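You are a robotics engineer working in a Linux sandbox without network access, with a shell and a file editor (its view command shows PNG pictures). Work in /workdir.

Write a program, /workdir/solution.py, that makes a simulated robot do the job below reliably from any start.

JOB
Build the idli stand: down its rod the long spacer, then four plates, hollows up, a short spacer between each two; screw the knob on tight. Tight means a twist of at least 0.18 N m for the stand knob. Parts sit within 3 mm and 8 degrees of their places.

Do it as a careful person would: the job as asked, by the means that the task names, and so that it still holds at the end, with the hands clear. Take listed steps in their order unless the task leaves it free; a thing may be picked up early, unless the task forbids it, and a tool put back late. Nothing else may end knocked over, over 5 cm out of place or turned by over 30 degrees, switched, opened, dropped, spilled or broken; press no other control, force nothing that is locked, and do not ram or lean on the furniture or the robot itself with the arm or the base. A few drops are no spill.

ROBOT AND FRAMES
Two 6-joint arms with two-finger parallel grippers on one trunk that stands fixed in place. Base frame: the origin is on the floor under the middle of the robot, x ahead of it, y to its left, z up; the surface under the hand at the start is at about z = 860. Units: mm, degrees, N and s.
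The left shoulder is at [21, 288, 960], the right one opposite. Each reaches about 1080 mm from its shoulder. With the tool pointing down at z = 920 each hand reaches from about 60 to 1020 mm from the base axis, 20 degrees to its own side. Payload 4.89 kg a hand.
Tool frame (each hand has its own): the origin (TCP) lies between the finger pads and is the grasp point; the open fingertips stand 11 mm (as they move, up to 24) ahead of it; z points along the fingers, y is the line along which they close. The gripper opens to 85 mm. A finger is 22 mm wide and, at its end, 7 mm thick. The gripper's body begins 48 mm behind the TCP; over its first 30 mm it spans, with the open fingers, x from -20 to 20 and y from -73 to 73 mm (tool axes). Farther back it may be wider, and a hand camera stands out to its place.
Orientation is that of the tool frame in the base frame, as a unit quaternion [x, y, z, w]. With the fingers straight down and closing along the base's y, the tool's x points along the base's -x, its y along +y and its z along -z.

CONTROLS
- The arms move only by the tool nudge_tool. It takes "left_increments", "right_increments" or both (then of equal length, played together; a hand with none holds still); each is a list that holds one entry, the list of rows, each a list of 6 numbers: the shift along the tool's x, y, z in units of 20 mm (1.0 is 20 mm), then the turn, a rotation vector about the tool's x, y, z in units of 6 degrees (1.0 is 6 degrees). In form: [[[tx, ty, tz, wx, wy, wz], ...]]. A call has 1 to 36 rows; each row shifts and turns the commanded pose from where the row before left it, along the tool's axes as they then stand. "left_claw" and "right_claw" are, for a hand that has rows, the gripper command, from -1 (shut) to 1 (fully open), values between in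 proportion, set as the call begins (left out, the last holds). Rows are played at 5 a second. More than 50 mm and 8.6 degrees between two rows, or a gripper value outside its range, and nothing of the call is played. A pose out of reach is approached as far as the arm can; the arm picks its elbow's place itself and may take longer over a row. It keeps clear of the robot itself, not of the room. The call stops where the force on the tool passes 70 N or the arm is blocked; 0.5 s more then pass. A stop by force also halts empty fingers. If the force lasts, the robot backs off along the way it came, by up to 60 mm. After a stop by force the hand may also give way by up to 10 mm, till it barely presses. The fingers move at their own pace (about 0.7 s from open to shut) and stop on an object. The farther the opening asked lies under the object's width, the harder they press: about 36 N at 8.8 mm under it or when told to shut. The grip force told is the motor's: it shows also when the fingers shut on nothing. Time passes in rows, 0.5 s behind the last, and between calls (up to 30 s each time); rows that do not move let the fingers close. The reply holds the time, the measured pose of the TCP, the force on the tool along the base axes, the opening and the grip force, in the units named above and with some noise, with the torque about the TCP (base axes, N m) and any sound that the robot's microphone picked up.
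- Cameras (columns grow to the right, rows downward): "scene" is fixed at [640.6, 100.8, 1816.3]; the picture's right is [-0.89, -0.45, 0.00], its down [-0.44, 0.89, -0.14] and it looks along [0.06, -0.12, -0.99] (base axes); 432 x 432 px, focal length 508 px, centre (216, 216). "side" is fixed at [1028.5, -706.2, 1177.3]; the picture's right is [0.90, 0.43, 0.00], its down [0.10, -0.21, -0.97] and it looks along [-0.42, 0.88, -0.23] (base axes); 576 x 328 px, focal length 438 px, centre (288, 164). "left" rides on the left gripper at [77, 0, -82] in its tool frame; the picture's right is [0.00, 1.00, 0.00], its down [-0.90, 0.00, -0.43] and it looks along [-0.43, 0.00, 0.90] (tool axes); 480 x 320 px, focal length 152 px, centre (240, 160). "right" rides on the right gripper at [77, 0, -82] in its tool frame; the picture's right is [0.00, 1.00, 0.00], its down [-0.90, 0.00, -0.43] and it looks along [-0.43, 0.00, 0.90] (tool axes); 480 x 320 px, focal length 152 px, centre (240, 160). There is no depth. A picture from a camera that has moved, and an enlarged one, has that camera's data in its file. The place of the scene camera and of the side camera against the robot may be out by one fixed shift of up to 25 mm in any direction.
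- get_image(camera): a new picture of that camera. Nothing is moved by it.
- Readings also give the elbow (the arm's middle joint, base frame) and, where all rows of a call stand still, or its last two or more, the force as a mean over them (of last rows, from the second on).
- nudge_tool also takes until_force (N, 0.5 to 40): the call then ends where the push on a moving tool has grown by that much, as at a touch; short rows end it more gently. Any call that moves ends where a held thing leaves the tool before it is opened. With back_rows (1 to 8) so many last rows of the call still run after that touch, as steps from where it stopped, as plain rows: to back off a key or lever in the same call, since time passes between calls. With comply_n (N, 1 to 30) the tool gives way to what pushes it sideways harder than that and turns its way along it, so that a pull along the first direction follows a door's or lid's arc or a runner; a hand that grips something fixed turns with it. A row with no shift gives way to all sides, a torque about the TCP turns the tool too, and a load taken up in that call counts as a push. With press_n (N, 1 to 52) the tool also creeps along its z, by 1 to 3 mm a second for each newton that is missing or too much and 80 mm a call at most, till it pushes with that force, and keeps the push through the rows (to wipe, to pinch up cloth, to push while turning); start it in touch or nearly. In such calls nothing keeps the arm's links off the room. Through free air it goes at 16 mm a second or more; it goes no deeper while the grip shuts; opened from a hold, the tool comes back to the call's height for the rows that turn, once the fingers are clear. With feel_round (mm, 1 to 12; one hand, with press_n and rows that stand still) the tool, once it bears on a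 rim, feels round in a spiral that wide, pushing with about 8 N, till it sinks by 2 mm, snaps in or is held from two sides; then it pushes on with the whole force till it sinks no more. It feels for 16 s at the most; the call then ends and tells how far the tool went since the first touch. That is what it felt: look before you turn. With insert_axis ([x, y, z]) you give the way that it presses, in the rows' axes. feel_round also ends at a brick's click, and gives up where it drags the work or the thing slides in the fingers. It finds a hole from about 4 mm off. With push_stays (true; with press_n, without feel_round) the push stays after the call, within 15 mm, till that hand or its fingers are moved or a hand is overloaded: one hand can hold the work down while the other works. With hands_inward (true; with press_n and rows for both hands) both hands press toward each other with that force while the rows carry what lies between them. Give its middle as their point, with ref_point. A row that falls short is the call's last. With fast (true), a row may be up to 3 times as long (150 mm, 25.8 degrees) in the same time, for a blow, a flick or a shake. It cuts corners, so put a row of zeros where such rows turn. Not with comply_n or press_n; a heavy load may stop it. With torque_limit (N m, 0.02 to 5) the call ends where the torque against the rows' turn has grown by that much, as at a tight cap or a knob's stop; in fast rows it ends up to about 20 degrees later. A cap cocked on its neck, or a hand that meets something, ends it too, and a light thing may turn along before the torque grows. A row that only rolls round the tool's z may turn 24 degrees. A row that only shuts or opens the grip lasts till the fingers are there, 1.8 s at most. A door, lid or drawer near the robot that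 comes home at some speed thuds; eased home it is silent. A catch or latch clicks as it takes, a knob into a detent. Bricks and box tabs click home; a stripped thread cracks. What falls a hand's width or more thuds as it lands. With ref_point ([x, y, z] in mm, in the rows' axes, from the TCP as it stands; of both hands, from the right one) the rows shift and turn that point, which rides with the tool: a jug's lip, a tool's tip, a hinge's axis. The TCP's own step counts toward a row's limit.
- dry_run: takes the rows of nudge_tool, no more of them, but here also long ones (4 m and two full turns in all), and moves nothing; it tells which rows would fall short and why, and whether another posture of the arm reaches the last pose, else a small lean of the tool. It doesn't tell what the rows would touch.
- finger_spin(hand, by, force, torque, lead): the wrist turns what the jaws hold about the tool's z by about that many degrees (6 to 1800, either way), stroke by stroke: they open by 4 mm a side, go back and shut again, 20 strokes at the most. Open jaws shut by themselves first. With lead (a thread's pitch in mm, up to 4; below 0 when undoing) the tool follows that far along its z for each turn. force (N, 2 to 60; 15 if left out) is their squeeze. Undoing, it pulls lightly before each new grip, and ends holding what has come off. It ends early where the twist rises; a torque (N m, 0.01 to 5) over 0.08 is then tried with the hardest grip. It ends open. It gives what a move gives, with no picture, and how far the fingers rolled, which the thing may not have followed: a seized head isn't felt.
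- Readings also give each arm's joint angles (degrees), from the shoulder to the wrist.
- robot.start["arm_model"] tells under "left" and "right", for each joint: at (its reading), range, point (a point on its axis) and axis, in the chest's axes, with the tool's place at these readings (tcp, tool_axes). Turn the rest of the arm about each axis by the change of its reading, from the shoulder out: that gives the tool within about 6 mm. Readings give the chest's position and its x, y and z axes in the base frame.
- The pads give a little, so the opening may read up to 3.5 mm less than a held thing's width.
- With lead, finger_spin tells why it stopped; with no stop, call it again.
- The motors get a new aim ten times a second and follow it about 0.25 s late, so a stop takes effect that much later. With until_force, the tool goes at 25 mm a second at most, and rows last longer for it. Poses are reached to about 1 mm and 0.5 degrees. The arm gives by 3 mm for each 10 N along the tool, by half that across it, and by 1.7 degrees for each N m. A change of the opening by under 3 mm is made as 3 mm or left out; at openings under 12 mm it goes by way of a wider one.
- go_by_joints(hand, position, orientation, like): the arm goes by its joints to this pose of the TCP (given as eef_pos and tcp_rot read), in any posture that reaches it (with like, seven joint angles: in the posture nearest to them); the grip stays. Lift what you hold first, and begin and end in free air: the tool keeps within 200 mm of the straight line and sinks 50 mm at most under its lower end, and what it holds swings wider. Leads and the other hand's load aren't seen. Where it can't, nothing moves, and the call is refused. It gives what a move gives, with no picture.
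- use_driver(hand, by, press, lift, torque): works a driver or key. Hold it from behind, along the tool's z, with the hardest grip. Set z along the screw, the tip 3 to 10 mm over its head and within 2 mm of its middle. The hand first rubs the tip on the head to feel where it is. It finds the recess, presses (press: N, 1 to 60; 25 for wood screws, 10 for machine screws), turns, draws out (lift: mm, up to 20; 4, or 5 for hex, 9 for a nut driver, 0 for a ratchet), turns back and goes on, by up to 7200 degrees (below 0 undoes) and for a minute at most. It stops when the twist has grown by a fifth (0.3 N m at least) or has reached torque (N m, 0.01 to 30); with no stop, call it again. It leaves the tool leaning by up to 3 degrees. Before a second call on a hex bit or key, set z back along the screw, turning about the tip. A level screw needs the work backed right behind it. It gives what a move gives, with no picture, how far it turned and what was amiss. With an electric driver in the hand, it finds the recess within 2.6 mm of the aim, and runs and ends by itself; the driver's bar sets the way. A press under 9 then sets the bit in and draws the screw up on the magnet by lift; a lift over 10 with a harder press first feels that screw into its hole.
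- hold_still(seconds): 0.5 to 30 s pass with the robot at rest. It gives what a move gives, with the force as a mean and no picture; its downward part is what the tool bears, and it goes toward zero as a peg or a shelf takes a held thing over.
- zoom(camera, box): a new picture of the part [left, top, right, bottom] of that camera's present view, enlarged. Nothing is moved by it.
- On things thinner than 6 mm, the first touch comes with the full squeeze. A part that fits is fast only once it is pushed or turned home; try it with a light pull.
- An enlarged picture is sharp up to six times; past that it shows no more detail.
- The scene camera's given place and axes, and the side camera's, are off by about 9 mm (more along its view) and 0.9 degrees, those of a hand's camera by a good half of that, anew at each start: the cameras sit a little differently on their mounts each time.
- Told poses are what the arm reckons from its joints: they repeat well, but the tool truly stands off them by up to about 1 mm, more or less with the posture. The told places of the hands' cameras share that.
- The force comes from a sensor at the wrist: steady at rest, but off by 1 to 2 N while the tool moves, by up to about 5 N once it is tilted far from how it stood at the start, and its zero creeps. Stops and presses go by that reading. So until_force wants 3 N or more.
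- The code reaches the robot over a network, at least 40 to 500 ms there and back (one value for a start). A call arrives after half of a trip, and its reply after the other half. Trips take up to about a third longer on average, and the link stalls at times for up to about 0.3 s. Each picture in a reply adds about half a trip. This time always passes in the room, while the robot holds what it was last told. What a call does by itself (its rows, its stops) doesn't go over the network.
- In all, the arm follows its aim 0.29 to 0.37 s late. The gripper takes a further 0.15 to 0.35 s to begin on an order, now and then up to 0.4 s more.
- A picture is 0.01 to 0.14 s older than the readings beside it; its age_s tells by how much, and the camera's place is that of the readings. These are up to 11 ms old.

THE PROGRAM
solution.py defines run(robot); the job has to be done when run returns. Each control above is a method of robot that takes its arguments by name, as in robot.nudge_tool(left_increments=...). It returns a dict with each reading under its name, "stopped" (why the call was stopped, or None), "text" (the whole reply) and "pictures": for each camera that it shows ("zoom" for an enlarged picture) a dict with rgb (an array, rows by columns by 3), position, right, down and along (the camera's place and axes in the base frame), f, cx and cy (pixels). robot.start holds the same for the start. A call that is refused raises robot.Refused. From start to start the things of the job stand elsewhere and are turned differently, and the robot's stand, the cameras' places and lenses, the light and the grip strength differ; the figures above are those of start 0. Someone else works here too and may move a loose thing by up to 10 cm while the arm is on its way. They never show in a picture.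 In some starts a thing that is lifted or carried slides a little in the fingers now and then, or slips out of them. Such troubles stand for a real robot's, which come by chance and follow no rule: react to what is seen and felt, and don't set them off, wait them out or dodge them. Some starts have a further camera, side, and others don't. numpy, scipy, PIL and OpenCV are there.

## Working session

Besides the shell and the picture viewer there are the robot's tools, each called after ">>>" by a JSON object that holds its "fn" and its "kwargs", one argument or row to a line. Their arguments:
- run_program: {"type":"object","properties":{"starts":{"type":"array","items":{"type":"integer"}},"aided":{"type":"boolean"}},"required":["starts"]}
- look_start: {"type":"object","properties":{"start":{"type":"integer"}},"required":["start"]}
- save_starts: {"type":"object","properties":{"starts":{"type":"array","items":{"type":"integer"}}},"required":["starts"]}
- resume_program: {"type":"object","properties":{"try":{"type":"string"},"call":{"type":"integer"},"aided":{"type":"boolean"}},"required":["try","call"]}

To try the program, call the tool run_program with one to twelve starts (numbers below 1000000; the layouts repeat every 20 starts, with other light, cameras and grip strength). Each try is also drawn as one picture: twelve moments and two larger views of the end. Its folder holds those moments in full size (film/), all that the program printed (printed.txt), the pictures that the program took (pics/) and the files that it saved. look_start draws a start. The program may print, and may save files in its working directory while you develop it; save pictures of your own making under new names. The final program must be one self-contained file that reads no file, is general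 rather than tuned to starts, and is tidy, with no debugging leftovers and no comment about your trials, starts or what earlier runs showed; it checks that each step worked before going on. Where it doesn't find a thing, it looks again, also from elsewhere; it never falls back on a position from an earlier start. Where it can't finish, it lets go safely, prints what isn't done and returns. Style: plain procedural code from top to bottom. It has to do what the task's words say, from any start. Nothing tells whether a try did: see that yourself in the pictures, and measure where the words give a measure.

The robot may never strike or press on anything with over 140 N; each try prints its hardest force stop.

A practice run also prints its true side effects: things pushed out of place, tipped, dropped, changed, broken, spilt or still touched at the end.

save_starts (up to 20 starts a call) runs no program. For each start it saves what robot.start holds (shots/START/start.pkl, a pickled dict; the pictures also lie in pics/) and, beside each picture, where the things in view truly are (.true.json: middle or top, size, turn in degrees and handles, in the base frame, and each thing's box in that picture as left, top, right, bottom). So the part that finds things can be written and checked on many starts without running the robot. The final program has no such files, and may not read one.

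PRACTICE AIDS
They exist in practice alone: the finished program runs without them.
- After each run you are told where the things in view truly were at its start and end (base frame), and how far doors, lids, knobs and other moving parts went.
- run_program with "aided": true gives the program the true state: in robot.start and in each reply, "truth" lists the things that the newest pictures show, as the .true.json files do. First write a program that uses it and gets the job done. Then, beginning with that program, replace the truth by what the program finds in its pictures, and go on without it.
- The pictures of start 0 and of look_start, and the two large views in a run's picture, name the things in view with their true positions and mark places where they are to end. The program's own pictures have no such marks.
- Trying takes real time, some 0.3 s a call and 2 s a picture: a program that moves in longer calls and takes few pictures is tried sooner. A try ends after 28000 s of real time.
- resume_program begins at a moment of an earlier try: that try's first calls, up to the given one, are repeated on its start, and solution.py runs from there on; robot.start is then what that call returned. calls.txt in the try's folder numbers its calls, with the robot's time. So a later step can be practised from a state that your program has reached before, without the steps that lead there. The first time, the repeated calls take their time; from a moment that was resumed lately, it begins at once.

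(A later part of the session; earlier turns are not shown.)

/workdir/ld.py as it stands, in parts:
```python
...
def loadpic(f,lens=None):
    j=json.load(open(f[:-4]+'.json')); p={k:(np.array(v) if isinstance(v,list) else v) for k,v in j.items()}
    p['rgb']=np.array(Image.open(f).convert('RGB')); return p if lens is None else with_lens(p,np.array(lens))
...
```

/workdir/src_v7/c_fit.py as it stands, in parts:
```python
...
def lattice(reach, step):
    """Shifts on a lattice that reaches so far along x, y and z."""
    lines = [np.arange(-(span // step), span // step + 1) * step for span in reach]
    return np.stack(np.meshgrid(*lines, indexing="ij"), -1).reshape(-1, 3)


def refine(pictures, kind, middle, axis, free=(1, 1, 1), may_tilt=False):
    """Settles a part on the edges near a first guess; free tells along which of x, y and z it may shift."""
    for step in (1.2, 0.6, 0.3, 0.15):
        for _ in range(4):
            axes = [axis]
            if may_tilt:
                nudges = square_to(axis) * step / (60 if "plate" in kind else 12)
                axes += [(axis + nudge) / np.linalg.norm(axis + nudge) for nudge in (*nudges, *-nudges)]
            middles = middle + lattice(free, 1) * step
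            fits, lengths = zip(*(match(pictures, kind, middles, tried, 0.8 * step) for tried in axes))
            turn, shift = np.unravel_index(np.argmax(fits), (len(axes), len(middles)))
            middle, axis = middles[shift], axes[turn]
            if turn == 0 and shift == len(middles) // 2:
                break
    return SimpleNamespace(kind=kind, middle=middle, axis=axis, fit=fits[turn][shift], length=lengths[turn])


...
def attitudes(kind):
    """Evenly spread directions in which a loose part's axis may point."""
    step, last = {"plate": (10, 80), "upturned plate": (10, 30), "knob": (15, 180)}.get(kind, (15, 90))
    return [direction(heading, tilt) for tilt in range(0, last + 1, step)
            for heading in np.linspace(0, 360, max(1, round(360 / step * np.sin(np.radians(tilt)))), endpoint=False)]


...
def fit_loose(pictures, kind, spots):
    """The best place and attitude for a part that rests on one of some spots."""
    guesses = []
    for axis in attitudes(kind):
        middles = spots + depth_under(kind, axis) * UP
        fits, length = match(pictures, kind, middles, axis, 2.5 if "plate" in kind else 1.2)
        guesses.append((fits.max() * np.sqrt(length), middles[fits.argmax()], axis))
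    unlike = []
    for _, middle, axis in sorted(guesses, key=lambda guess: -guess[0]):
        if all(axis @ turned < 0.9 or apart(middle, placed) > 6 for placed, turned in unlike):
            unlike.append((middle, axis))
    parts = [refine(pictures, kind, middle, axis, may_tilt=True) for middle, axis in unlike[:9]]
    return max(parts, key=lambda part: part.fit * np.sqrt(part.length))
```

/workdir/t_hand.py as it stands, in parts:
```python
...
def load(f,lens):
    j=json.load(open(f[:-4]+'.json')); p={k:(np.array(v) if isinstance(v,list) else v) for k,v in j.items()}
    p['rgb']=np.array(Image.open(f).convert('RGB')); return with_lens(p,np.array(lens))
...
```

```bash
cd /workdir && cat > t_drop4.py <<'E'
exec(open('ld.py').read())
D=[pickle.load(open(f,'rb')) for f in sorted(glob.glob('runs/0[34]*/drop.pkl'))]
C=[(d['pics'],np.array(d['lost']['centre']),d['lost']['tilt']) for d in D]
for s,call,xyz,T in ((348,170,(671,24,929),65),(348,327,(671,24,929),65),(331,433,(715,183,929),67),(344,245,(559,71,906),33),(346,369,(702,206,891),10),(344,426,(509,213,878),7)):
    d='runs/049_start%d'%s; t=open(d+'/log.txt').read(); lens={n:eval(l) for n,l,c in re.findall(r'calibrate (\w+) = None (\[.*\]) ([\d.]+)',t)}
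    Z=[int(l.split()[0]) for l in open(d+'/calls.txt') if l.split()[-1]=='zoom']
    fs=sorted(glob.glob(d+'/pics/*zoom.png'),key=lambda f:int(os.path.basename(f).split('_')[0])); assert len(fs)==len(Z)
    fs=[f for f,z in zip(fs,Z) if z<=call][-3:]
    best=None
    for names in product(lens,repeat=3):
        P=[loadpic(f,lens[n]) for f,n in zip(fs,names)]
        if len(set(names))>1 and list(names)!=sorted(names): continue
        p=fit_loose(P,'plate',np.r_[xyz[:2],864]+lattice((10,10,5),5.))
        if best is None or p.fit>best[0]: best=(p.fit,P)
    C.append((best[1],np.array(xyz,float),T))
pickle.dump(C,open('data/drops.pkl','wb'))
E
python t_drop4.py; cat > t_drop5.py <<'E'
exec(open('ld.py').read())
C=pickle.load(open('data/drops.pkl','rb')); src=open('src/c_fit.py').read()
rng=np.random.default_rng(0); offs=rng.uniform(-2.5,2.5,(6,3))
for steps in ('(1.2, 0.6, 0.3, 0.15)','(2.4, 1.2, 0.6, 0.3, 0.15)'):
    exec(src.replace('(1.2, 0.6, 0.3, 0.15)',steps)); print(steps)
    for P,c,T in C:
        z=864 if c[2]<980 else 970
        print('  ',T,np.round([fit_loose(P,'plate',np.r_[c[:2],z]+o+lattice((15,15,5),5.)).fit for o in offs],2))
E
python t_drop5.py
```

```text
(1.2, 0.6, 0.3, 0.15)
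   15 [1.41 1.41 1.41 1.41 1.41 1.41]
   14 [1.53 1.53 1.53 1.54 1.53 1.54]
   32 [1.63 1.63 1.63 1.63 1.63 1.63]
   76 [0.75 0.88 0.91 1.25 1.33 0.75]
   35 [1.21 1.21 1.21 1.19 1.2  1.21]
   39 [1.22 1.21 1.22 1.22 1.22 1.22]
   65 [0.83 0.86 0.89 0.75 0.86 0.86]
   65 [0.78 1.45 0.78 1.45 0.78 1.45]
   67 [1.17 1.17 1.17 1.17 1.17 1.17]
   33 [1.6  1.61 1.61 1.3  1.61 1.6 ]
   10 [1.52 1.53 1.51 1.52 1.52 1.53]
   7 [1.51 1.51 1.5  1.5  1.5  1.51]
(2.4, 1.2, 0.6, 0.3, 0.15)
   15 [1.41 1.41 1.41 1.41 1.41 1.41]
   14 [1.53 1.53 1.53 1.53 1.53 1.54]
   32 [1.63 1.63 1.63 1.63 1.63 1.63]
   76 [1.33 1.33 1.33 1.34 1.33 1.34]
   35 [1.21 1.21 1.21 1.21 1.21 1.21]
   39 [1.22 1.21 1.22 1.22 1.22 1.22]
   65 [0.9  0.86 0.89 0.89 0.89 0.9 ]
   65 [1.45 1.45 1.45 1.45 1.45 1.45]
   67 [1.17 1.17 1.17 1.17 1.17 1.17]
   33 [1.6  1.61 1.6  1.59 1.6  1.6 ]
   10 [1.52 1.53 1.52 1.52 1.52 1.53]
   7 [1.51 1.51 1.51 1.5  1.5  1.51]
```

```bash
cd /workdir && python - <<'E'
def sub(f,a,b):
    s=open(f).read(); assert s.count(a)==1,(f,a,s.count(a)); open(f,'w').write(s.replace(a,b))
c='src/c_fit.py'
sub(c,'def refine(pictures, kind, middle, axis, free=(1, 1, 1), may_tilt=False):','def refine(pictures, kind, middle, axis, free=(1, 1, 1), may_tilt=False, steps=(1.2, 0.6, 0.3, 0.15)):')
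sub(c,'    for step in (1.2, 0.6, 0.3, 0.15):\n','    for step in steps:\n')
sub(c,'''    guesses = []
    for axis in attitudes(kind):''','''    steps = [2.4] * ("plate" in kind) + [1.2, 0.6, 0.3, 0.15]
    guesses = []
    for axis in attitudes(kind):''')
sub(c,'axis, 2.5 if "plate" in kind else 1.2)','axis, steps[0])')
sub(c,'refine(pictures, kind, middle, axis, may_tilt=True) for middle','refine(pictures, kind, middle, axis, may_tilt=True, steps=steps) for middle')
E
sh build.sh; awk 'length>120' final.py; python t_drop3.py | grep -v "^  " | cut -c1-150; python -m pyflakes final.py 2>&1 | head; python - <<'E'
import ast,re
s=open('/workdir/final.py').read(); t=ast.parse(s)
for n in t.body:
    names=[n.name] if hasattr(n,'name') else [x.id for g in getattr(n,'targets',[]) for x in ast.walk(g) if isinstance(x,ast.Name)]
    for k in names:
        if len(re.findall(r'\b'+k+r'\b',s))<2: print('unused',k)
E
cp final.py solution.py; cp -r src src_v8
```

```text
1383 final.py
True [-0.1   0.05  0.37] 14.7/15 fit 1.41 7s 0
True [-0.45  0.4   1.56] 13.3/14 fit 1.54 7s 0
True [1.3  0.55 1.31] 31.0/32 fit 1.63 16s 0
True [-1.45 -0.05  0.74] 76.8/76 fit 1.34 16s 0
True [ 0.55 -0.15  0.93] 34.9/35 fit 1.21 17s 0
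True [-1.5  -1.   -1.09] 38.6/39 fit 1.22 17s 0
028_start210 (346, 672) True [(array([345.55, 671.7 , 870.05]), np.float64(179.9), np.float64(1.67))] 3.1s
028_start210 (346, 672) True [(array([345.4 , 671.55, 870.05]), np.float64(179.9), np.float64(1.6))] 3.1s
029_start210 (345, 671) True [(array([320.6 , 710.85, 870.35]), np.float64(179.7), np.float64(1.75))] 3.2s
028_start210 (600, 325) True [(array([600.7 , 325.85, 879.8 ]), np.float64(0.0), np.float64(1.71))] 0.2s
028_start210 (600, 325) True [(array([600.7 , 325.85, 879.8 ]), np.float64(0.0), np.float64(1.64))] 0.3s
031_start301 (748, -395) False [] 3.2s
031_start301 (748, -395) False [] 3.0s
python3.13: No module named pyflakes
```

>>> {"fn": "run_program", "kwargs": {
  "starts": [400,401,402,403,404,405,406,407,408,409]
}}

```text
start 400: the program ran to its end; ended at 1640 s after 658 calls; force stops 0; side effects: none; picture: runs/050_start400/film.png
truly, at the start (base frame, mm): long spacer middle [775.0, -40.0, 881.0], turned -90.0 degrees; idli plate middle [750.0, 225.0, 880.0], turned -90.0 degrees; short spacer middle [732.0, -90.0, 875.0], turned -52.0 degrees; idli plate middle [907.0, 229.0, 880.0], turned -177.0 degrees; short spacer middle [723.0, -152.0, 875.0], turned -132.0 degrees; idli plate middle [900.0, 50.0, 880.0], turned -40.0 degrees; short spacer middle [722.0, -26.0, 875.0], turned -104.0 degrees; idli plate middle [900.0, -125.0, 880.0], turned -15.0 degrees; stand knob middle [730.0, -201.0, 882.0], turned 51.0 degrees; coconut half middle [740.0, -390.0, 885.0], turned -90.0 degrees; peanut meal bowl middle [700.0, -490.0, 879.0], turned -90.0 degrees; coconut scraper crank middle [960.0, -327.0, 970.0], turned to 0.0 degrees (shut 0.0, open 360.0); idli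 stand foot middle [750.0, 50.0, 944.0], turned -90.0 degrees
truly, at the end (base frame, mm): long spacer middle [754.0, 49.0, 893.0], turned -109.0 degrees; idli plate middle [753.0, 50.0, 940.0], turned -138.0 degrees; short spacer middle [753.0, 50.0, 959.0], turned -62.0 degrees; idli plate middle [753.0, 50.0, 1000.0], turned 109.0 degrees; short spacer middle [753.0, 50.0, 989.0], turned -173.0 degrees; idli plate middle [754.0, 50.0, 910.0], turned -61.0 degrees; short spacer middle [753.0, 50.0, 929.0], turned -137.0 degrees; idli plate middle [754.0, 50.0, 970.0], turned -63.0 degrees; stand knob middle [753.0, 49.0, 1026.0], turned 99.0 degrees; peanut meal bowl middle [700.0, -490.0, 879.0], turned -90.0 degrees
truly, parts that move: coconut scraper crank turns from 0 (shut) to 360 (open) degrees: 0 at the start, 0 to 0 on the way, 0 at the end; lime press lever turns from 0 (shut) to 100 (open) degrees: 100 at the start, 100 to 100 on the way, 100 at the end; coffee mill crank turns from 0 (shut) to 360 (open) degrees: 0 at the start, 0 to 0 on the way, 0 at the end
The stand is built; its knob took a twist of 0.31 N m.

start 401: the program ran to its end; ended at 1272 s after 485 calls; force stops 0; side effects: none; picture: runs/050_start401/film.png
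truly, at the start (base frame, mm): long spacer middle [775.0, -40.0, 881.0], turned -90.0 degrees; idli plate middle [750.0, 225.0, 880.0], turned -90.0 degrees; short spacer middle [712.0, -92.0, 875.0], turned 83.0 degrees; idli plate middle [900.0, 225.0, 880.0], turned -65.0 degrees; short spacer middle [715.0, -160.0, 875.0], turned -90.0 degrees; idli plate middle [900.0, 50.0, 880.0], turned -40.0 degrees; short spacer middle [698.0, -32.0, 875.0], turned -14.0 degrees; idli plate middle [900.0, -125.0, 880.0], turned -15.0 degrees; stand knob middle [755.0, -162.0, 882.0], turned 169.0 degrees; coconut half middle [740.0, -390.0, 885.0], turned -90.0 degrees; peanut meal bowl middle [700.0, -490.0, 879.0], turned -90.0 degrees; idli stand foot middle [750.0, 50.0, 944.0], turned -90.0 degrees
truly, at the end (base frame, mm): long spacer middle [750.0, 48.0, 893.0], turned -71.0 degrees; idli plate middle [750.0, 48.0, 940.0], turned -99.0 degrees; short spacer middle [750.0, 48.0, 959.0], turned 102.0 degrees; idli plate middle [750.0, 48.0, 1000.0], turned -95.0 degrees; short spacer middle [750.0, 48.0, 989.0], turned -103.0 degrees; idli plate middle [750.0, 48.0, 910.0], turned -21.0 degrees; short spacer middle [750.0, 48.0, 929.0], turned 2.0 degrees; idli plate middle [750.0, 47.0, 970.0], turned -18.0 degrees; stand knob middle [750.0, 48.0, 1026.0], turned -136.0 degrees; peanut meal bowl middle [700.0, -490.0, 879.0], turned -90.0 degrees
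truly, parts that move: third top prep drawer slides from 0 (shut) to 290 (open) mm: 0 at the start, 0 to 0 on the way, 0 at the end; coconut scraper crank turns from 0 (shut) to 360 (open) degrees: 0 at the start, 0 to 0 on the way, 0 at the end; second top prep drawer slides from 0 (shut) to 290 (open) mm: 0 at the start, 0 to 0 on the way, 0 at the end; lime press lever turns from 0 (shut) to 100 (open) degrees: 100 at the start, 100 to 100 on the way, 100 at the end; coffee mill crank turns from 0 (shut) to 360 (open) degrees: 0 at the start, 0 to 0 on the way, 0 at the end; puri press lid turns from 0 (shut) to 100 (open) degrees: 100 at the start, 100 to 100 on the way, 100 at the end; third middle prep drawer slides from 0 (shut) to 290 (open) mm: 0 at the start, 0 to 0 on the way, 0 at the end
The stand is built; its knob took a twist of 0.32 N m.

start 402: the program ran to its end; ended at 947 s after 425 calls; force stops 0; side effects: none; picture: runs/050_start402/film.png
truly, at the start (base frame, mm): long spacer middle [675.0, -90.0, 881.0], turned -90.0 degrees; idli plate middle [650.0, 175.0, 880.0], turned -90.0 degrees; short spacer middle [615.0, -150.0, 875.0], turned -90.0 degrees; idli plate middle [819.0, 205.0, 880.0], turned -172.0 degrees; short spacer middle [615.0, -210.0, 875.0], turned -90.0 degrees; idli plate middle [800.0, 0.0, 880.0], turned -40.0 degrees; short spacer middle [615.0, -90.0, 875.0], turned -90.0 degrees; idli plate middle [800.0, -175.0, 880.0], turned -15.0 degrees; stand knob middle [659.0, -208.0, 882.0], turned -4.0 degrees; coconut half middle [640.0, -440.0, 885.0], turned -90.0 degrees; peanut meal bowl middle [600.0, -540.0, 879.0], turned -90.0 degrees; idli stand foot middle [650.0, 0.0, 944.0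], turned -90.0 degrees; coconut scraper crank middle [860.0, -377.0, 970.0], turned to 0.0 degrees (shut 0.0, open 360.0)
truly, at the end (base frame, mm): long spacer middle [649.0, -1.0, 893.0], turned -72.0 degrees; idli plate middle [649.0, -1.0, 940.0], turned -98.0 degrees; short spacer middle [649.0, -1.0, 959.0], turned -59.0 degrees; idli plate middle [650.0, -1.0, 1000.0], turned -129.0 degrees; short spacer middle [649.0, -1.0, 989.0], turned -84.0 degrees; idli plate middle [649.0, -1.0, 910.0], turned -21.0 degrees; short spacer middle [649.0, -1.0, 929.0], turned -102.0 degrees; idli plate middle [649.0, -1.0, 970.0], turned 6.0 degrees; stand knob middle [649.0, -1.0, 1026.0], turned -106.0 degrees; peanut meal bowl middle [600.0, -540.0, 879.0], turned -90.0 degrees; coconut half middle [640.0, -440.0, 885.0], turned -90.0 degrees; round rolling board middle [685.0, 500.0, 877.0], turned -90.0 degrees; oil bowl middle [600.0, 675.0, 880.0], turned -90.0 degrees
truly, parts that move: coconut scraper crank turns from 0 (shut) to 360 (open) degrees: 0 at the start, 0 to 0 on the way, 0 at the end; coffee mill crank turns from 0 (shut) to 360 (open) degrees: 0 at the start, 0 to 0 on the way, 0 at the end; lime press lever turns from 0 (shut) to 100 (open) degrees: 100 at the start, 100 to 100 on the way, 100 at the end; puri press lid turns from 0 (shut) to 100 (open) degrees: 100 at the start, 100 to 100 on the way, 100 at the end
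The stand is built; its knob took a twist of 0.31 N m.

start 403: the program ran to its end; ended at 3839 s after 1546 calls; force stops 0; side effects: idli knob on the floor; picture: runs/050_start403/film.png
truly, at the start (base frame, mm): long spacer middle [725.0, 10.0, 881.0], turned -90.0 degrees; idli plate middle [700.0, 275.0, 880.0], turned -90.0 degrees; short spacer middle [665.0, -50.0, 875.0], turned -90.0 degrees; idli plate middle [850.0, 275.0, 880.0], turned -65.0 degrees; short spacer middle [673.0, -106.0, 875.0], turned -63.0 degrees; idli plate middle [850.0, 100.0, 880.0], turned -40.0 degrees; short spacer middle [665.0, 10.0, 875.0], turned -90.0 degrees; idli plate middle [850.0, -75.0, 880.0], turned -15.0 degrees; stand knob middle [636.0, -211.0, 874.0], turned 166.0 degrees; idli stand foot middle [700.0, 100.0, 944.0], turned -90.0 degrees; blue parts board middle [775.0, 100.0, 864.0], turned -90.0 degrees; coconut half middle [690.0, -340.0, 885.0], turned -90.0 degrees; peanut meal bowl middle [650.0, -440.0, 879.0], turned -90.0 degrees
truly, at the end (base frame, mm): long spacer middle [700.0, 100.0, 893.0], turned -90.0 degrees; idli plate middle [700.0, 100.0, 940.0], turned -83.0 degrees; short spacer middle [700.0, 100.0, 958.0], turned -70.0 degrees; idli plate middle [700.0, 100.0, 999.0], turned -129.0 degrees; short spacer middle [700.0, 100.0, 988.0], turned -130.0 degrees; idli plate middle [700.0, 100.0, 910.0], turned -60.0 degrees; short spacer middle [700.0, 100.0, 929.0], turned -81.0 degrees; idli plate middle [700.0, 100.0, 969.0], turned 9.0 degrees; stand knob middle [339.0, -372.0, 14.0], turned -18.0 degrees; peanut meal bowl middle [650.0, -440.0, 879.0], turned -90.0 degrees; coconut half middle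 [690.0, -340.0, 885.0], turned -90.0 degrees
truly, parts that move: coconut scraper crank turns from 0 (shut) to 360 (open) degrees: 0 at the start, 0 to 0 on the way, 0 at the end; lime press lever turns from 0 (shut) to 100 (open) degrees: 100 at the start, 100 to 100 on the way, 100 at the end; coffee mill crank turns from 0 (shut) to 360 (open) degrees: 0 at the start, 0 to 0 on the way, 0 at the end; puri press lid turns from 0 (shut) to 100 (open) degrees: 100 at the start, 100 to 100 on the way, 100 at the end; fifth top prep drawer slides from 0 (shut) to 290 (open) mm: 0 at the start, 0 to 0 on the way, 0 at the end
Not finished: no knob was found. Still to be put on: knob.

start 404: the program ran to its end; ended at 1072 s after 479 calls; force stops 0; side effects: none; picture: runs/050_start404/film.png
truly, at the start (base frame, mm): long spacer middle [625.0, -90.0, 881.0], turned -90.0 degrees; idli plate middle [600.0, 175.0, 880.0], turned -90.0 degrees; short spacer middle [565.0, -150.0, 875.0], turned -90.0 degrees; idli plate middle [750.0, 175.0, 880.0], turned -65.0 degrees; short spacer middle [583.0, -210.0, 875.0], turned -94.0 degrees; idli plate middle [750.0, 0.0, 880.0], turned -40.0 degrees; short spacer middle [565.0, -90.0, 875.0], turned -90.0 degrees; idli plate middle [750.0, -175.0, 880.0], turned -15.0 degrees; stand knob middle [469.0, -142.0, 874.0], turned 166.0 degrees; idli stand foot middle [600.0, 0.0, 944.0], turned -90.0 degrees; coconut half middle [590.0, -440.0, 885.0], turned -90.0 degrees; blue parts board middle [675.0, 0.0, 864.0], turned -90.0 degrees; coconut scraper crank middle [810.0, -377.0, 970.0], turned to 0.0 degrees (shut 0.0, open 360.0); peanut meal bowl middle [550.0, -540.0, 879.0], turned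 -90.0 degrees; rolling pin middle [700.0, 335.0, 879.0], turned -90.0 degrees; third top prep drawer middle [390.0, 135.0, 717.0], slid to 0.0 (shut 0.0, open 290.0)
truly, at the end (base frame, mm): long spacer middle [600.0, -1.0, 893.0], turned -74.0 degrees; idli plate middle [599.0, 0.0, 940.0], turned -102.0 degrees; short spacer middle [599.0, -1.0, 959.0], turned -59.0 degrees; idli plate middle [599.0, -1.0, 1000.0], turned -105.0 degrees; short spacer middle [599.0, -1.0, 989.0], turned -20.0 degrees; idli plate middle [599.0, -1.0, 910.0], turned -24.0 degrees; short spacer middle [599.0, -1.0, 929.0], turned -104.0 degrees; idli plate middle [599.0, -1.0, 970.0], turned 5.0 degrees; stand knob middle [599.0, -1.0, 1026.0], turned 97.0 degrees; coconut half middle [590.0, -440.0, 885.0], turned -90.0 degrees; peanut meal bowl middle [550.0, -540.0, 879.0], turned -90.0 degrees; round rolling board middle [635.0, 500.0, 877.0], turned -90.0 degrees; oil bowl middle [550.0, 675.0, 880.0], turned -90.0 degrees
truly, parts that move: coconut scraper crank turns from 0 (shut) to 360 (open) degrees: 0 at the start, 0 to 0 on the way, 0 at the end; third top prep drawer slides from 0 (shut) to 290 (open) mm: 0 at the start, 0 to 0 on the way, 0 at the end; coffee mill crank turns from 0 (shut) to 360 (open) degrees: 0 at the start, 0 to 0 on the way, 0 at the end; lime press lever turns from 0 (shut) to 100 (open) degrees: 100 at the start, 100 to 100 on the way, 100 at the end; puri press lid turns from 0 (shut) to 100 (open) degrees: 100 at the start, 100 to 100 on the way, 100 at the end
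The stand is built; its knob took a twist of 0.31 N m.

start 405: the program ran to its end; ended at 1138 s after 504 calls; force stops 0; side effects: none; picture: runs/050_start405/film.png
truly, at the start (base frame, mm): long spacer middle [625.0, 110.0, 881.0], turned -90.0 degrees; idli plate middle [600.0, 375.0, 880.0], turned -90.0 degrees; short spacer middle [565.0, 50.0, 875.0], turned -90.0 degrees; idli plate middle [760.0, 410.0, 880.0], turned -7.0 degrees; short spacer middle [582.0, 1.0, 875.0], turned -5.0 degrees; idli plate middle [750.0, 200.0, 880.0], turned -40.0 degrees; short spacer middle [565.0, 110.0, 875.0], turned -90.0 degrees; idli plate middle [768.0, 11.0, 880.0], turned 91.0 degrees; stand knob middle [626.0, -57.0, 882.0], turned 119.0 degrees; coconut half middle [590.0, -240.0, 885.0], turned -90.0 degrees; idli stand foot middle [600.0, 200.0, 944.0], turned -90.0 degrees; peanut meal bowl middle [550.0, -340.0, 879.0], turned -90.0 degrees; blue parts board middle [675.0, 200.0, 864.0], turned -90.0 degrees; coconut scraper crank middle [810.0, -177.0, 970.0], turned to 0.0 degrees (shut 0.0, open 360.0); rolling pin middle [700.0, 535.0, 879.0], turned -90.0 degrees; spice box lid middle [650.0, -530.0, 932.0], turned -90.0 degrees
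truly, at the end (base frame, mm): long spacer middle [603.0, 201.0, 893.0], turned -3.0 degrees; idli plate middle [603.0, 201.0, 940.0], turned -137.0 degrees; short spacer middle [603.0, 201.0, 989.0], turned 176.0 degrees; idli plate middle [603.0, 201.0, 1000.0], turned -68.0 degrees; short spacer middle [603.0, 201.0, 959.0], turned -65.0 degrees; idli plate middle [603.0, 201.0, 910.0], turned -49.0 degrees; short spacer middle [603.0, 201.0, 929.0], turned 109.0 degrees; idli plate middle [603.0, 201.0, 970.0], turned 109.0 degrees; stand knob middle [603.0, 201.0, 1026.0], turned 88.0 degrees; peanut meal bowl middle [550.0, -340.0, 879.0], turned -90.0 degrees; spice box lid middle [650.0, -530.0, 932.0], turned -90.0 degrees; round spice box middle [650.0, -530.0, 888.0], turned -90.0 degrees; coconut half middle [590.0, -240.0, 885.0], turned -90.0 degrees; rolling pin middle [700.0, 535.0, 879.0], turned -90.0 degrees
truly, parts that move: coconut scraper crank turns from 0 (shut) to 360 (open) degrees: 0 at the start, 0 to 0 on the way, 0 at the end; lime press lever turns from 0 (shut) to 100 (open) degrees: 100 at the start, 100 to 100 on the way, 100 at the end; coffee mill crank turns from 0 (shut) to 360 (open) degrees: 0 at the start, 0 to 0 on the way, 0 at the end; puri press lid turns from 0 (shut) to 100 (open) degrees: 100 at the start, 100 to 100 on the way, 100 at the end
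The stand is built; its knob took a twist of 0.35 N m.

start 406: the program ran to its end; ended at 969 s after 430 calls; force stops 0; side effects: none; picture: runs/050_start406/film.png
truly, at the start (base frame, mm): long spacer middle [725.0, 10.0, 881.0], turned -90.0 degrees; idli plate middle [700.0, 275.0, 880.0], turned -90.0 degrees; short spacer middle [665.0, -50.0, 875.0], turned -90.0 degrees; idli plate middle [850.0, 275.0, 880.0], turned -65.0 degrees; short spacer middle [665.0, -110.0, 875.0], turned -90.0 degrees; idli plate middle [850.0, 100.0, 880.0], turned -40.0 degrees; short spacer middle [665.0, 10.0, 875.0], turned -90.0 degrees; idli plate middle [850.0, -75.0, 880.0], turned -15.0 degrees; stand knob middle [736.0, -58.0, 882.0], turned -92.0 degrees; coconut half middle [690.0, -340.0, 885.0], turned -90.0 degrees; idli stand foot middle [700.0, 100.0, 944.0], turned -90.0 degrees; peanut meal bowl middle [650.0, -440.0, 879.0], turned -90.0 degrees; blue parts board middle [775.0, 100.0, 864.0], turned -90.0 degrees; coconut scraper crank middle [910.0, -277.0, 970.0], turned to 0.0 degrees (shut 0.0, open 360.0)
truly, at the end (base frame, mm): long spacer middle [701.0, 99.0, 893.0], turned -104.0 degrees; idli plate middle [701.0, 99.0, 940.0], turned -112.0 degrees; short spacer middle [700.0, 99.0, 959.0], turned -124.0 degrees; idli plate middle [701.0, 99.0, 1000.0], turned -120.0 degrees; short spacer middle [701.0, 99.0, 989.0], turned -98.0 degrees; idli plate middle [701.0, 99.0, 910.0], turned -93.0 degrees; short spacer middle [700.0, 99.0, 929.0], turned -119.0 degrees; idli plate middle [701.0, 99.0, 970.0], turned -4.0 degrees; stand knob middle [701.0, 99.0, 1026.0], turned -128.0 degrees; peanut meal bowl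 middle [650.0, -440.0, 879.0], turned -90.0 degrees; coconut half middle [690.0, -340.0, 885.0], turned -90.0 degrees
truly, parts that move: coconut scraper crank turns from 0 (shut) to 360 (open) degrees: 0 at the start, 0 to 0 on the way, 0 at the end; lime press lever turns from 0 (shut) to 100 (open) degrees: 100 at the start, 100 to 100 on the way, 100 at the end; coffee mill crank turns from 0 (shut) to 360 (open) degrees: 0 at the start, 0 to 0 on the way, 0 at the end; puri press lid turns from 0 (shut) to 100 (open) degrees: 100 at the start, 100 to 100 on the way, 100 at the end
The stand is built; its knob took a twist of 0.34 N m.

start 407: the program ran to its end; ended at 1449 s after 643 calls; force stops 0; side effects: none; picture: runs/050_start407/film.png
truly, at the start (base frame, mm): long spacer middle [725.0, 10.0, 881.0], turned -90.0 degrees; idli plate middle [700.0, 275.0, 880.0], turned -90.0 degrees; short spacer middle [650.0, -64.0, 875.0], turned 167.0 degrees; idli plate middle [850.0, 275.0, 880.0], turned -65.0 degrees; short spacer middle [647.0, -97.0, 875.0], turned 82.0 degrees; idli plate middle [850.0, 100.0, 880.0], turned -40.0 degrees; short spacer middle [665.0, 10.0, 875.0], turned -90.0 degrees; idli plate middle [850.0, -75.0, 880.0], turned -15.0 degrees; stand knob middle [614.0, 45.0, 874.0], turned 67.0 degrees; coconut half middle [690.0, -340.0, 885.0], turned -90.0 degrees; idli stand foot middle [700.0, 100.0, 944.0], turned -90.0 degrees; peanut meal bowl middle [650.0, -440.0, 879.0], turned -90.0 degrees; blue parts board middle [775.0, 100.0, 864.0], turned -90.0 degrees
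truly, at the end (base frame, mm): long spacer middle [701.0, 102.0, 893.0], turned 115.0 degrees; idli plate middle [701.0, 101.0, 940.0], turned -100.0 degrees; short spacer middle [701.0, 102.0, 959.0], turned -173.0 degrees; idli plate middle [701.0, 102.0, 970.0], turned -109.0 degrees; short spacer middle [701.0, 101.0, 989.0], turned 81.0 degrees; idli plate middle [701.0, 101.0, 910.0], turned -83.0 degrees; short spacer middle [701.0, 101.0, 929.0], turned -84.0 degrees; idli plate middle [701.0, 102.0, 1000.0], turned 4.0 degrees; stand knob middle [701.0, 101.0, 1026.0], turned 10.0 degrees; peanut meal bowl middle [650.0, -440.0, 879.0], turned -90.0 degrees; coconut half middle [690.0, -340.0, 885.0], turned -90.0 degrees
truly, parts that move: coconut scraper crank turns from 0 (shut) to 360 (open) degrees: 0 at the start, 0 to 0 on the way, 0 at the end; fourth top prep drawer slides from 0 (shut) to 290 (open) mm: 0 at the start, 0 to 0 on the way, 0 at the end; lime press lever turns from 0 (shut) to 100 (open) degrees: 100 at the start, 100 to 100 on the way, 100 at the end; coffee mill crank turns from 0 (shut) to 360 (open) degrees: 0 at the start, 0 to 0 on the way, 0 at the end; puri press lid turns from 0 (shut) to 100 (open) degrees: 100 at the start, 100 to 100 on the way, 100 at the end; fourth middle prep drawer slides from 0 (shut) to 290 (open) mm: 0 at the start, 0 to 0 on the way, 0 at the end
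The stand is built; its knob took a twist of 0.31 N m.

start 408: the program ran to its end; ended at 977 s after 457 calls; force stops 0; side effects: none; picture: runs/050_start408/film.png
truly, at the start (base frame, mm): long spacer middle [675.0, -40.0, 881.0], turned -90.0 degrees; idli plate middle [650.0, 225.0, 880.0], turned -90.0 degrees; short spacer middle [615.0, -100.0, 875.0], turned -90.0 degrees; idli plate middle [800.0, 225.0, 880.0], turned -65.0 degrees; short spacer middle [597.0, -157.0, 875.0], turned 118.0 degrees; idli plate middle [800.0, 50.0, 880.0], turned -40.0 degrees; short spacer middle [604.0, -52.0, 875.0], turned 19.0 degrees; idli plate middle [800.0, -125.0, 880.0], turned -15.0 degrees; stand knob middle [647.0, -199.0, 882.0], turned -42.0 degrees; coconut half middle [640.0, -390.0, 885.0], turned -90.0 degrees; peanut meal bowl middle [600.0, -490.0, 879.0], turned -90.0 degrees; coconut scraper crank middle [860.0, -327.0, 970.0], turned to 0.0 degrees (shut 0.0, open 360.0); idli stand foot middle [650.0, 50.0, 944.0], turned -90.0 degrees; blue parts board middle [725.0, 50.0, 864.0], turned -90.0 degrees; spice box lid middle [700.0, -680.0, 932.0], turned -90.0 degrees
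truly, at the end (base frame, mm): long spacer middle [648.0, 50.0, 893.0], turned -79.0 degrees; idli plate middle [649.0, 50.0, 940.0], turned -106.0 degrees; short spacer middle [649.0, 50.0, 959.0], turned -109.0 degrees; idli plate middle [649.0, 50.0, 1000.0], turned -96.0 degrees; short spacer middle [649.0, 50.0, 989.0], turned 93.0 degrees; idli plate middle [649.0, 50.0, 910.0], turned -64.0 degrees; short spacer middle [649.0, 50.0, 929.0], turned 28.0 degrees; idli plate middle [649.0, 50.0, 970.0], turned -2.0 degrees; stand knob middle [649.0, 50.0, 1026.0], turned -169.0 degrees; peanut meal bowl middle [600.0, -490.0, 879.0], turned -90.0 degrees; coconut half middle [640.0, -390.0, 885.0], turned -90.0 degrees; round rolling board middle [685.0, 550.0, 877.0], turned -90.0 degrees
truly, parts that move: coconut scraper crank turns from 0 (shut) to 360 (open) degrees: 0 at the start, 0 to 0 on the way, 0 at the end; lime press lever turns from 0 (shut) to 100 (open) degrees: 100 at the start, 100 to 100 on the way, 100 at the end; coffee mill crank turns from 0 (shut) to 360 (open) degrees: 0 at the start, 0 to 0 on the way, 0 at the end; puri press lid turns from 0 (shut) to 100 (open) degrees: 100 at the start, 100 to 100 on the way, 100 at the end
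The stand is built; its knob took a twist of 0.31 N m.

start 409: the program ran to its end; ended at 878 s after 421 calls; force stops 0; side effects: none; picture: runs/050_start409/film.png
truly, at the start (base frame, mm): long spacer middle [615.0, -38.0, 881.0], turned 110.0 degrees; idli plate middle [600.0, 225.0, 880.0], turned -90.0 degrees; short spacer middle [565.0, -100.0, 875.0], turned -90.0 degrees; idli plate middle [750.0, 225.0, 880.0], turned -65.0 degrees; short spacer middle [565.0, -160.0, 875.0], turned -90.0 degrees; idli plate middle [750.0, 50.0, 880.0], turned -40.0 degrees; short spacer middle [552.0, -34.0, 875.0], turned 115.0 degrees; idli plate middle [750.0, -125.0, 880.0], turned -15.0 degrees; stand knob middle [514.0, -137.0, 874.0], turned 8.0 degrees; coconut scraper crank middle [810.0, -327.0, 970.0], turned to 0.0 degrees (shut 0.0, open 360.0); coconut half middle [590.0, -390.0, 885.0], turned -90.0 degrees; idli stand foot middle [600.0, 50.0, 944.0], turned -90.0 degrees; blue parts board middle [675.0, 50.0, 864.0], turned -90.0 degrees; peanut meal bowl middle [550.0, -490.0, 879.0], turned -90.0 degrees; rolling pin middle [700.0, 385.0, 879.0], turned -90.0 degrees; spice box lid middle [650.0, -680.0, 932.0], turned -90.0 degrees
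truly, at the end (base frame, mm): long spacer middle [600.0, 50.0, 893.0], turned 120.0 degrees; idli plate middle [601.0, 50.0, 940.0], turned -95.0 degrees; short spacer middle [601.0, 50.0, 959.0], turned 172.0 degrees; idli plate middle [600.0, 50.0, 1000.0], turned -95.0 degrees; short spacer middle [600.0, 50.0, 989.0], turned -9.0 degrees; idli plate middle [601.0, 50.0, 910.0], turned -28.0 degrees; short spacer middle [601.0, 50.0, 929.0], turned 127.0 degrees; idli plate middle [601.0, 50.0, 970.0], turned 9.0 degrees; stand knob middle [600.0, 50.0, 1026.0], turned -16.0 degrees; peanut meal bowl middle [550.0, -490.0, 879.0], turned -90.0 degrees; coconut half middle [590.0, -390.0, 885.0], turned -90.0 degrees; round rolling board middle [635.0, 550.0, 877.0], turned -90.0 degrees; spice box lid middle [650.0, -680.0, 932.0], turned -90.0 degrees; rolling pin middle [700.0, 385.0, 879.0], turned -90.0 degrees
truly, parts that move: coconut scraper crank turns from 0 (shut) to 360 (open) degrees: 0 at the start, 0 to 0 on the way, 0 at the end; lime press lever turns from 0 (shut) to 100 (open) degrees: 100 at the start, 100 to 100 on the way, 100 at the end; coffee mill crank turns from 0 (shut) to 360 (open) degrees: 0 at the start, 0 to 0 on the way, 0 at the end; puri press lid turns from 0 (shut) to 100 (open) degrees: 100 at the start, 100 to 100 on the way, 100 at the end
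The stand is built; its knob took a twist of 0.31 N m.
```

```bash
cd /workdir; ls; ls runs/050_start403; cat runs/050_start403/printed.txt; tail -40 runs/050_start403/calls.txt | cut -c1-260; cmp final.py solution.py && echo same
```

```text
__pycache__
build.sh
calt.py
data
dev.py
e1.py
e10.py
e11.py
e12.py
e2.py
e3.py
e4.py
e5.py
e6.py
e7.py
e8.py
e9.py
final.py
hook_data.txt
hook_drop.txt
hook_flip.txt
hook_fuzz.txt
hook_rec.txt
kin.py
ld.py
lg.sh
lib0.py
meas.py
mk_loose.py
mkjobs.py
mont.py
ortho.py
pics
plan0.py
prep.py
resume_hook.txt
runs
shots
solution.py
src
src_v1
src_v2
src_v3
src_v4
src_v5
src_v6
src_v7
src_v8
start0
summ.py
t.py
t_board.py
t_clut.py
t_cm.py
t_dbg.py
t_drop.py
t_drop2.py
t_drop3.py
t_drop4.py
t_drop5.py
t_hand.py
t_loose.py
t_loose2.py
t_plan.py
t_rank.py
t_shift.py
t_up.py
t_up2.py
t_up3.py
t_wide.py
t_zoomat.py
v
calls.txt
film
film.png
pics
printed.txt
solution.py
Not finished: no knob was found. Still to be put on: knob.
1507 3719.4 s get_image
1508 3721.5 s nudge_tool
1509 3721.9 s get_image
1510 3724.1 s nudge_tool
1511 3724.5 s get_image
1512 3726.5 s nudge_tool
1513 3726.9 s get_image
1514 3735.0 s nudge_tool
1515 3735.4 s zoom
1516 3737.6 s nudge_tool
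1517 3737.9 s zoom
1518 3741.9 s nudge_tool
1519 3750.0 s nudge_tool
1520 3754.6 s nudge_tool
1521 3755.0 s zoom
1522 3765.8 s nudge_tool
1523 3769.3 s nudge_tool
1524 3769.6 s zoom
1525 3772.2 s nudge_tool
1526 3772.6 s zoom
1527 3776.6 s nudge_tool
1528 3784.6 s nudge_tool
1529 3788.6 s nudge_tool
1530 3788.9 s zoom
1531 3799.8 s nudge_tool
1532 3805.0 s nudge_tool
1533 3805.3 s zoom
1534 3807.7 s nudge_tool
1535 3808.1 s zoom
1536 3812.5 s nudge_tool
1537 3816.3 s nudge_tool
1538 3820.2 s nudge_tool
1539 3820.6 s zoom
1540 3824.7 s nudge_tool
1541 3825.1 s zoom
1542 3831.5 s nudge_tool
1543 3831.8 s zoom
1544 3834.2 s nudge_tool
1545 3834.7 s zoom
1546 3839.2 s nudge_tool
same
```

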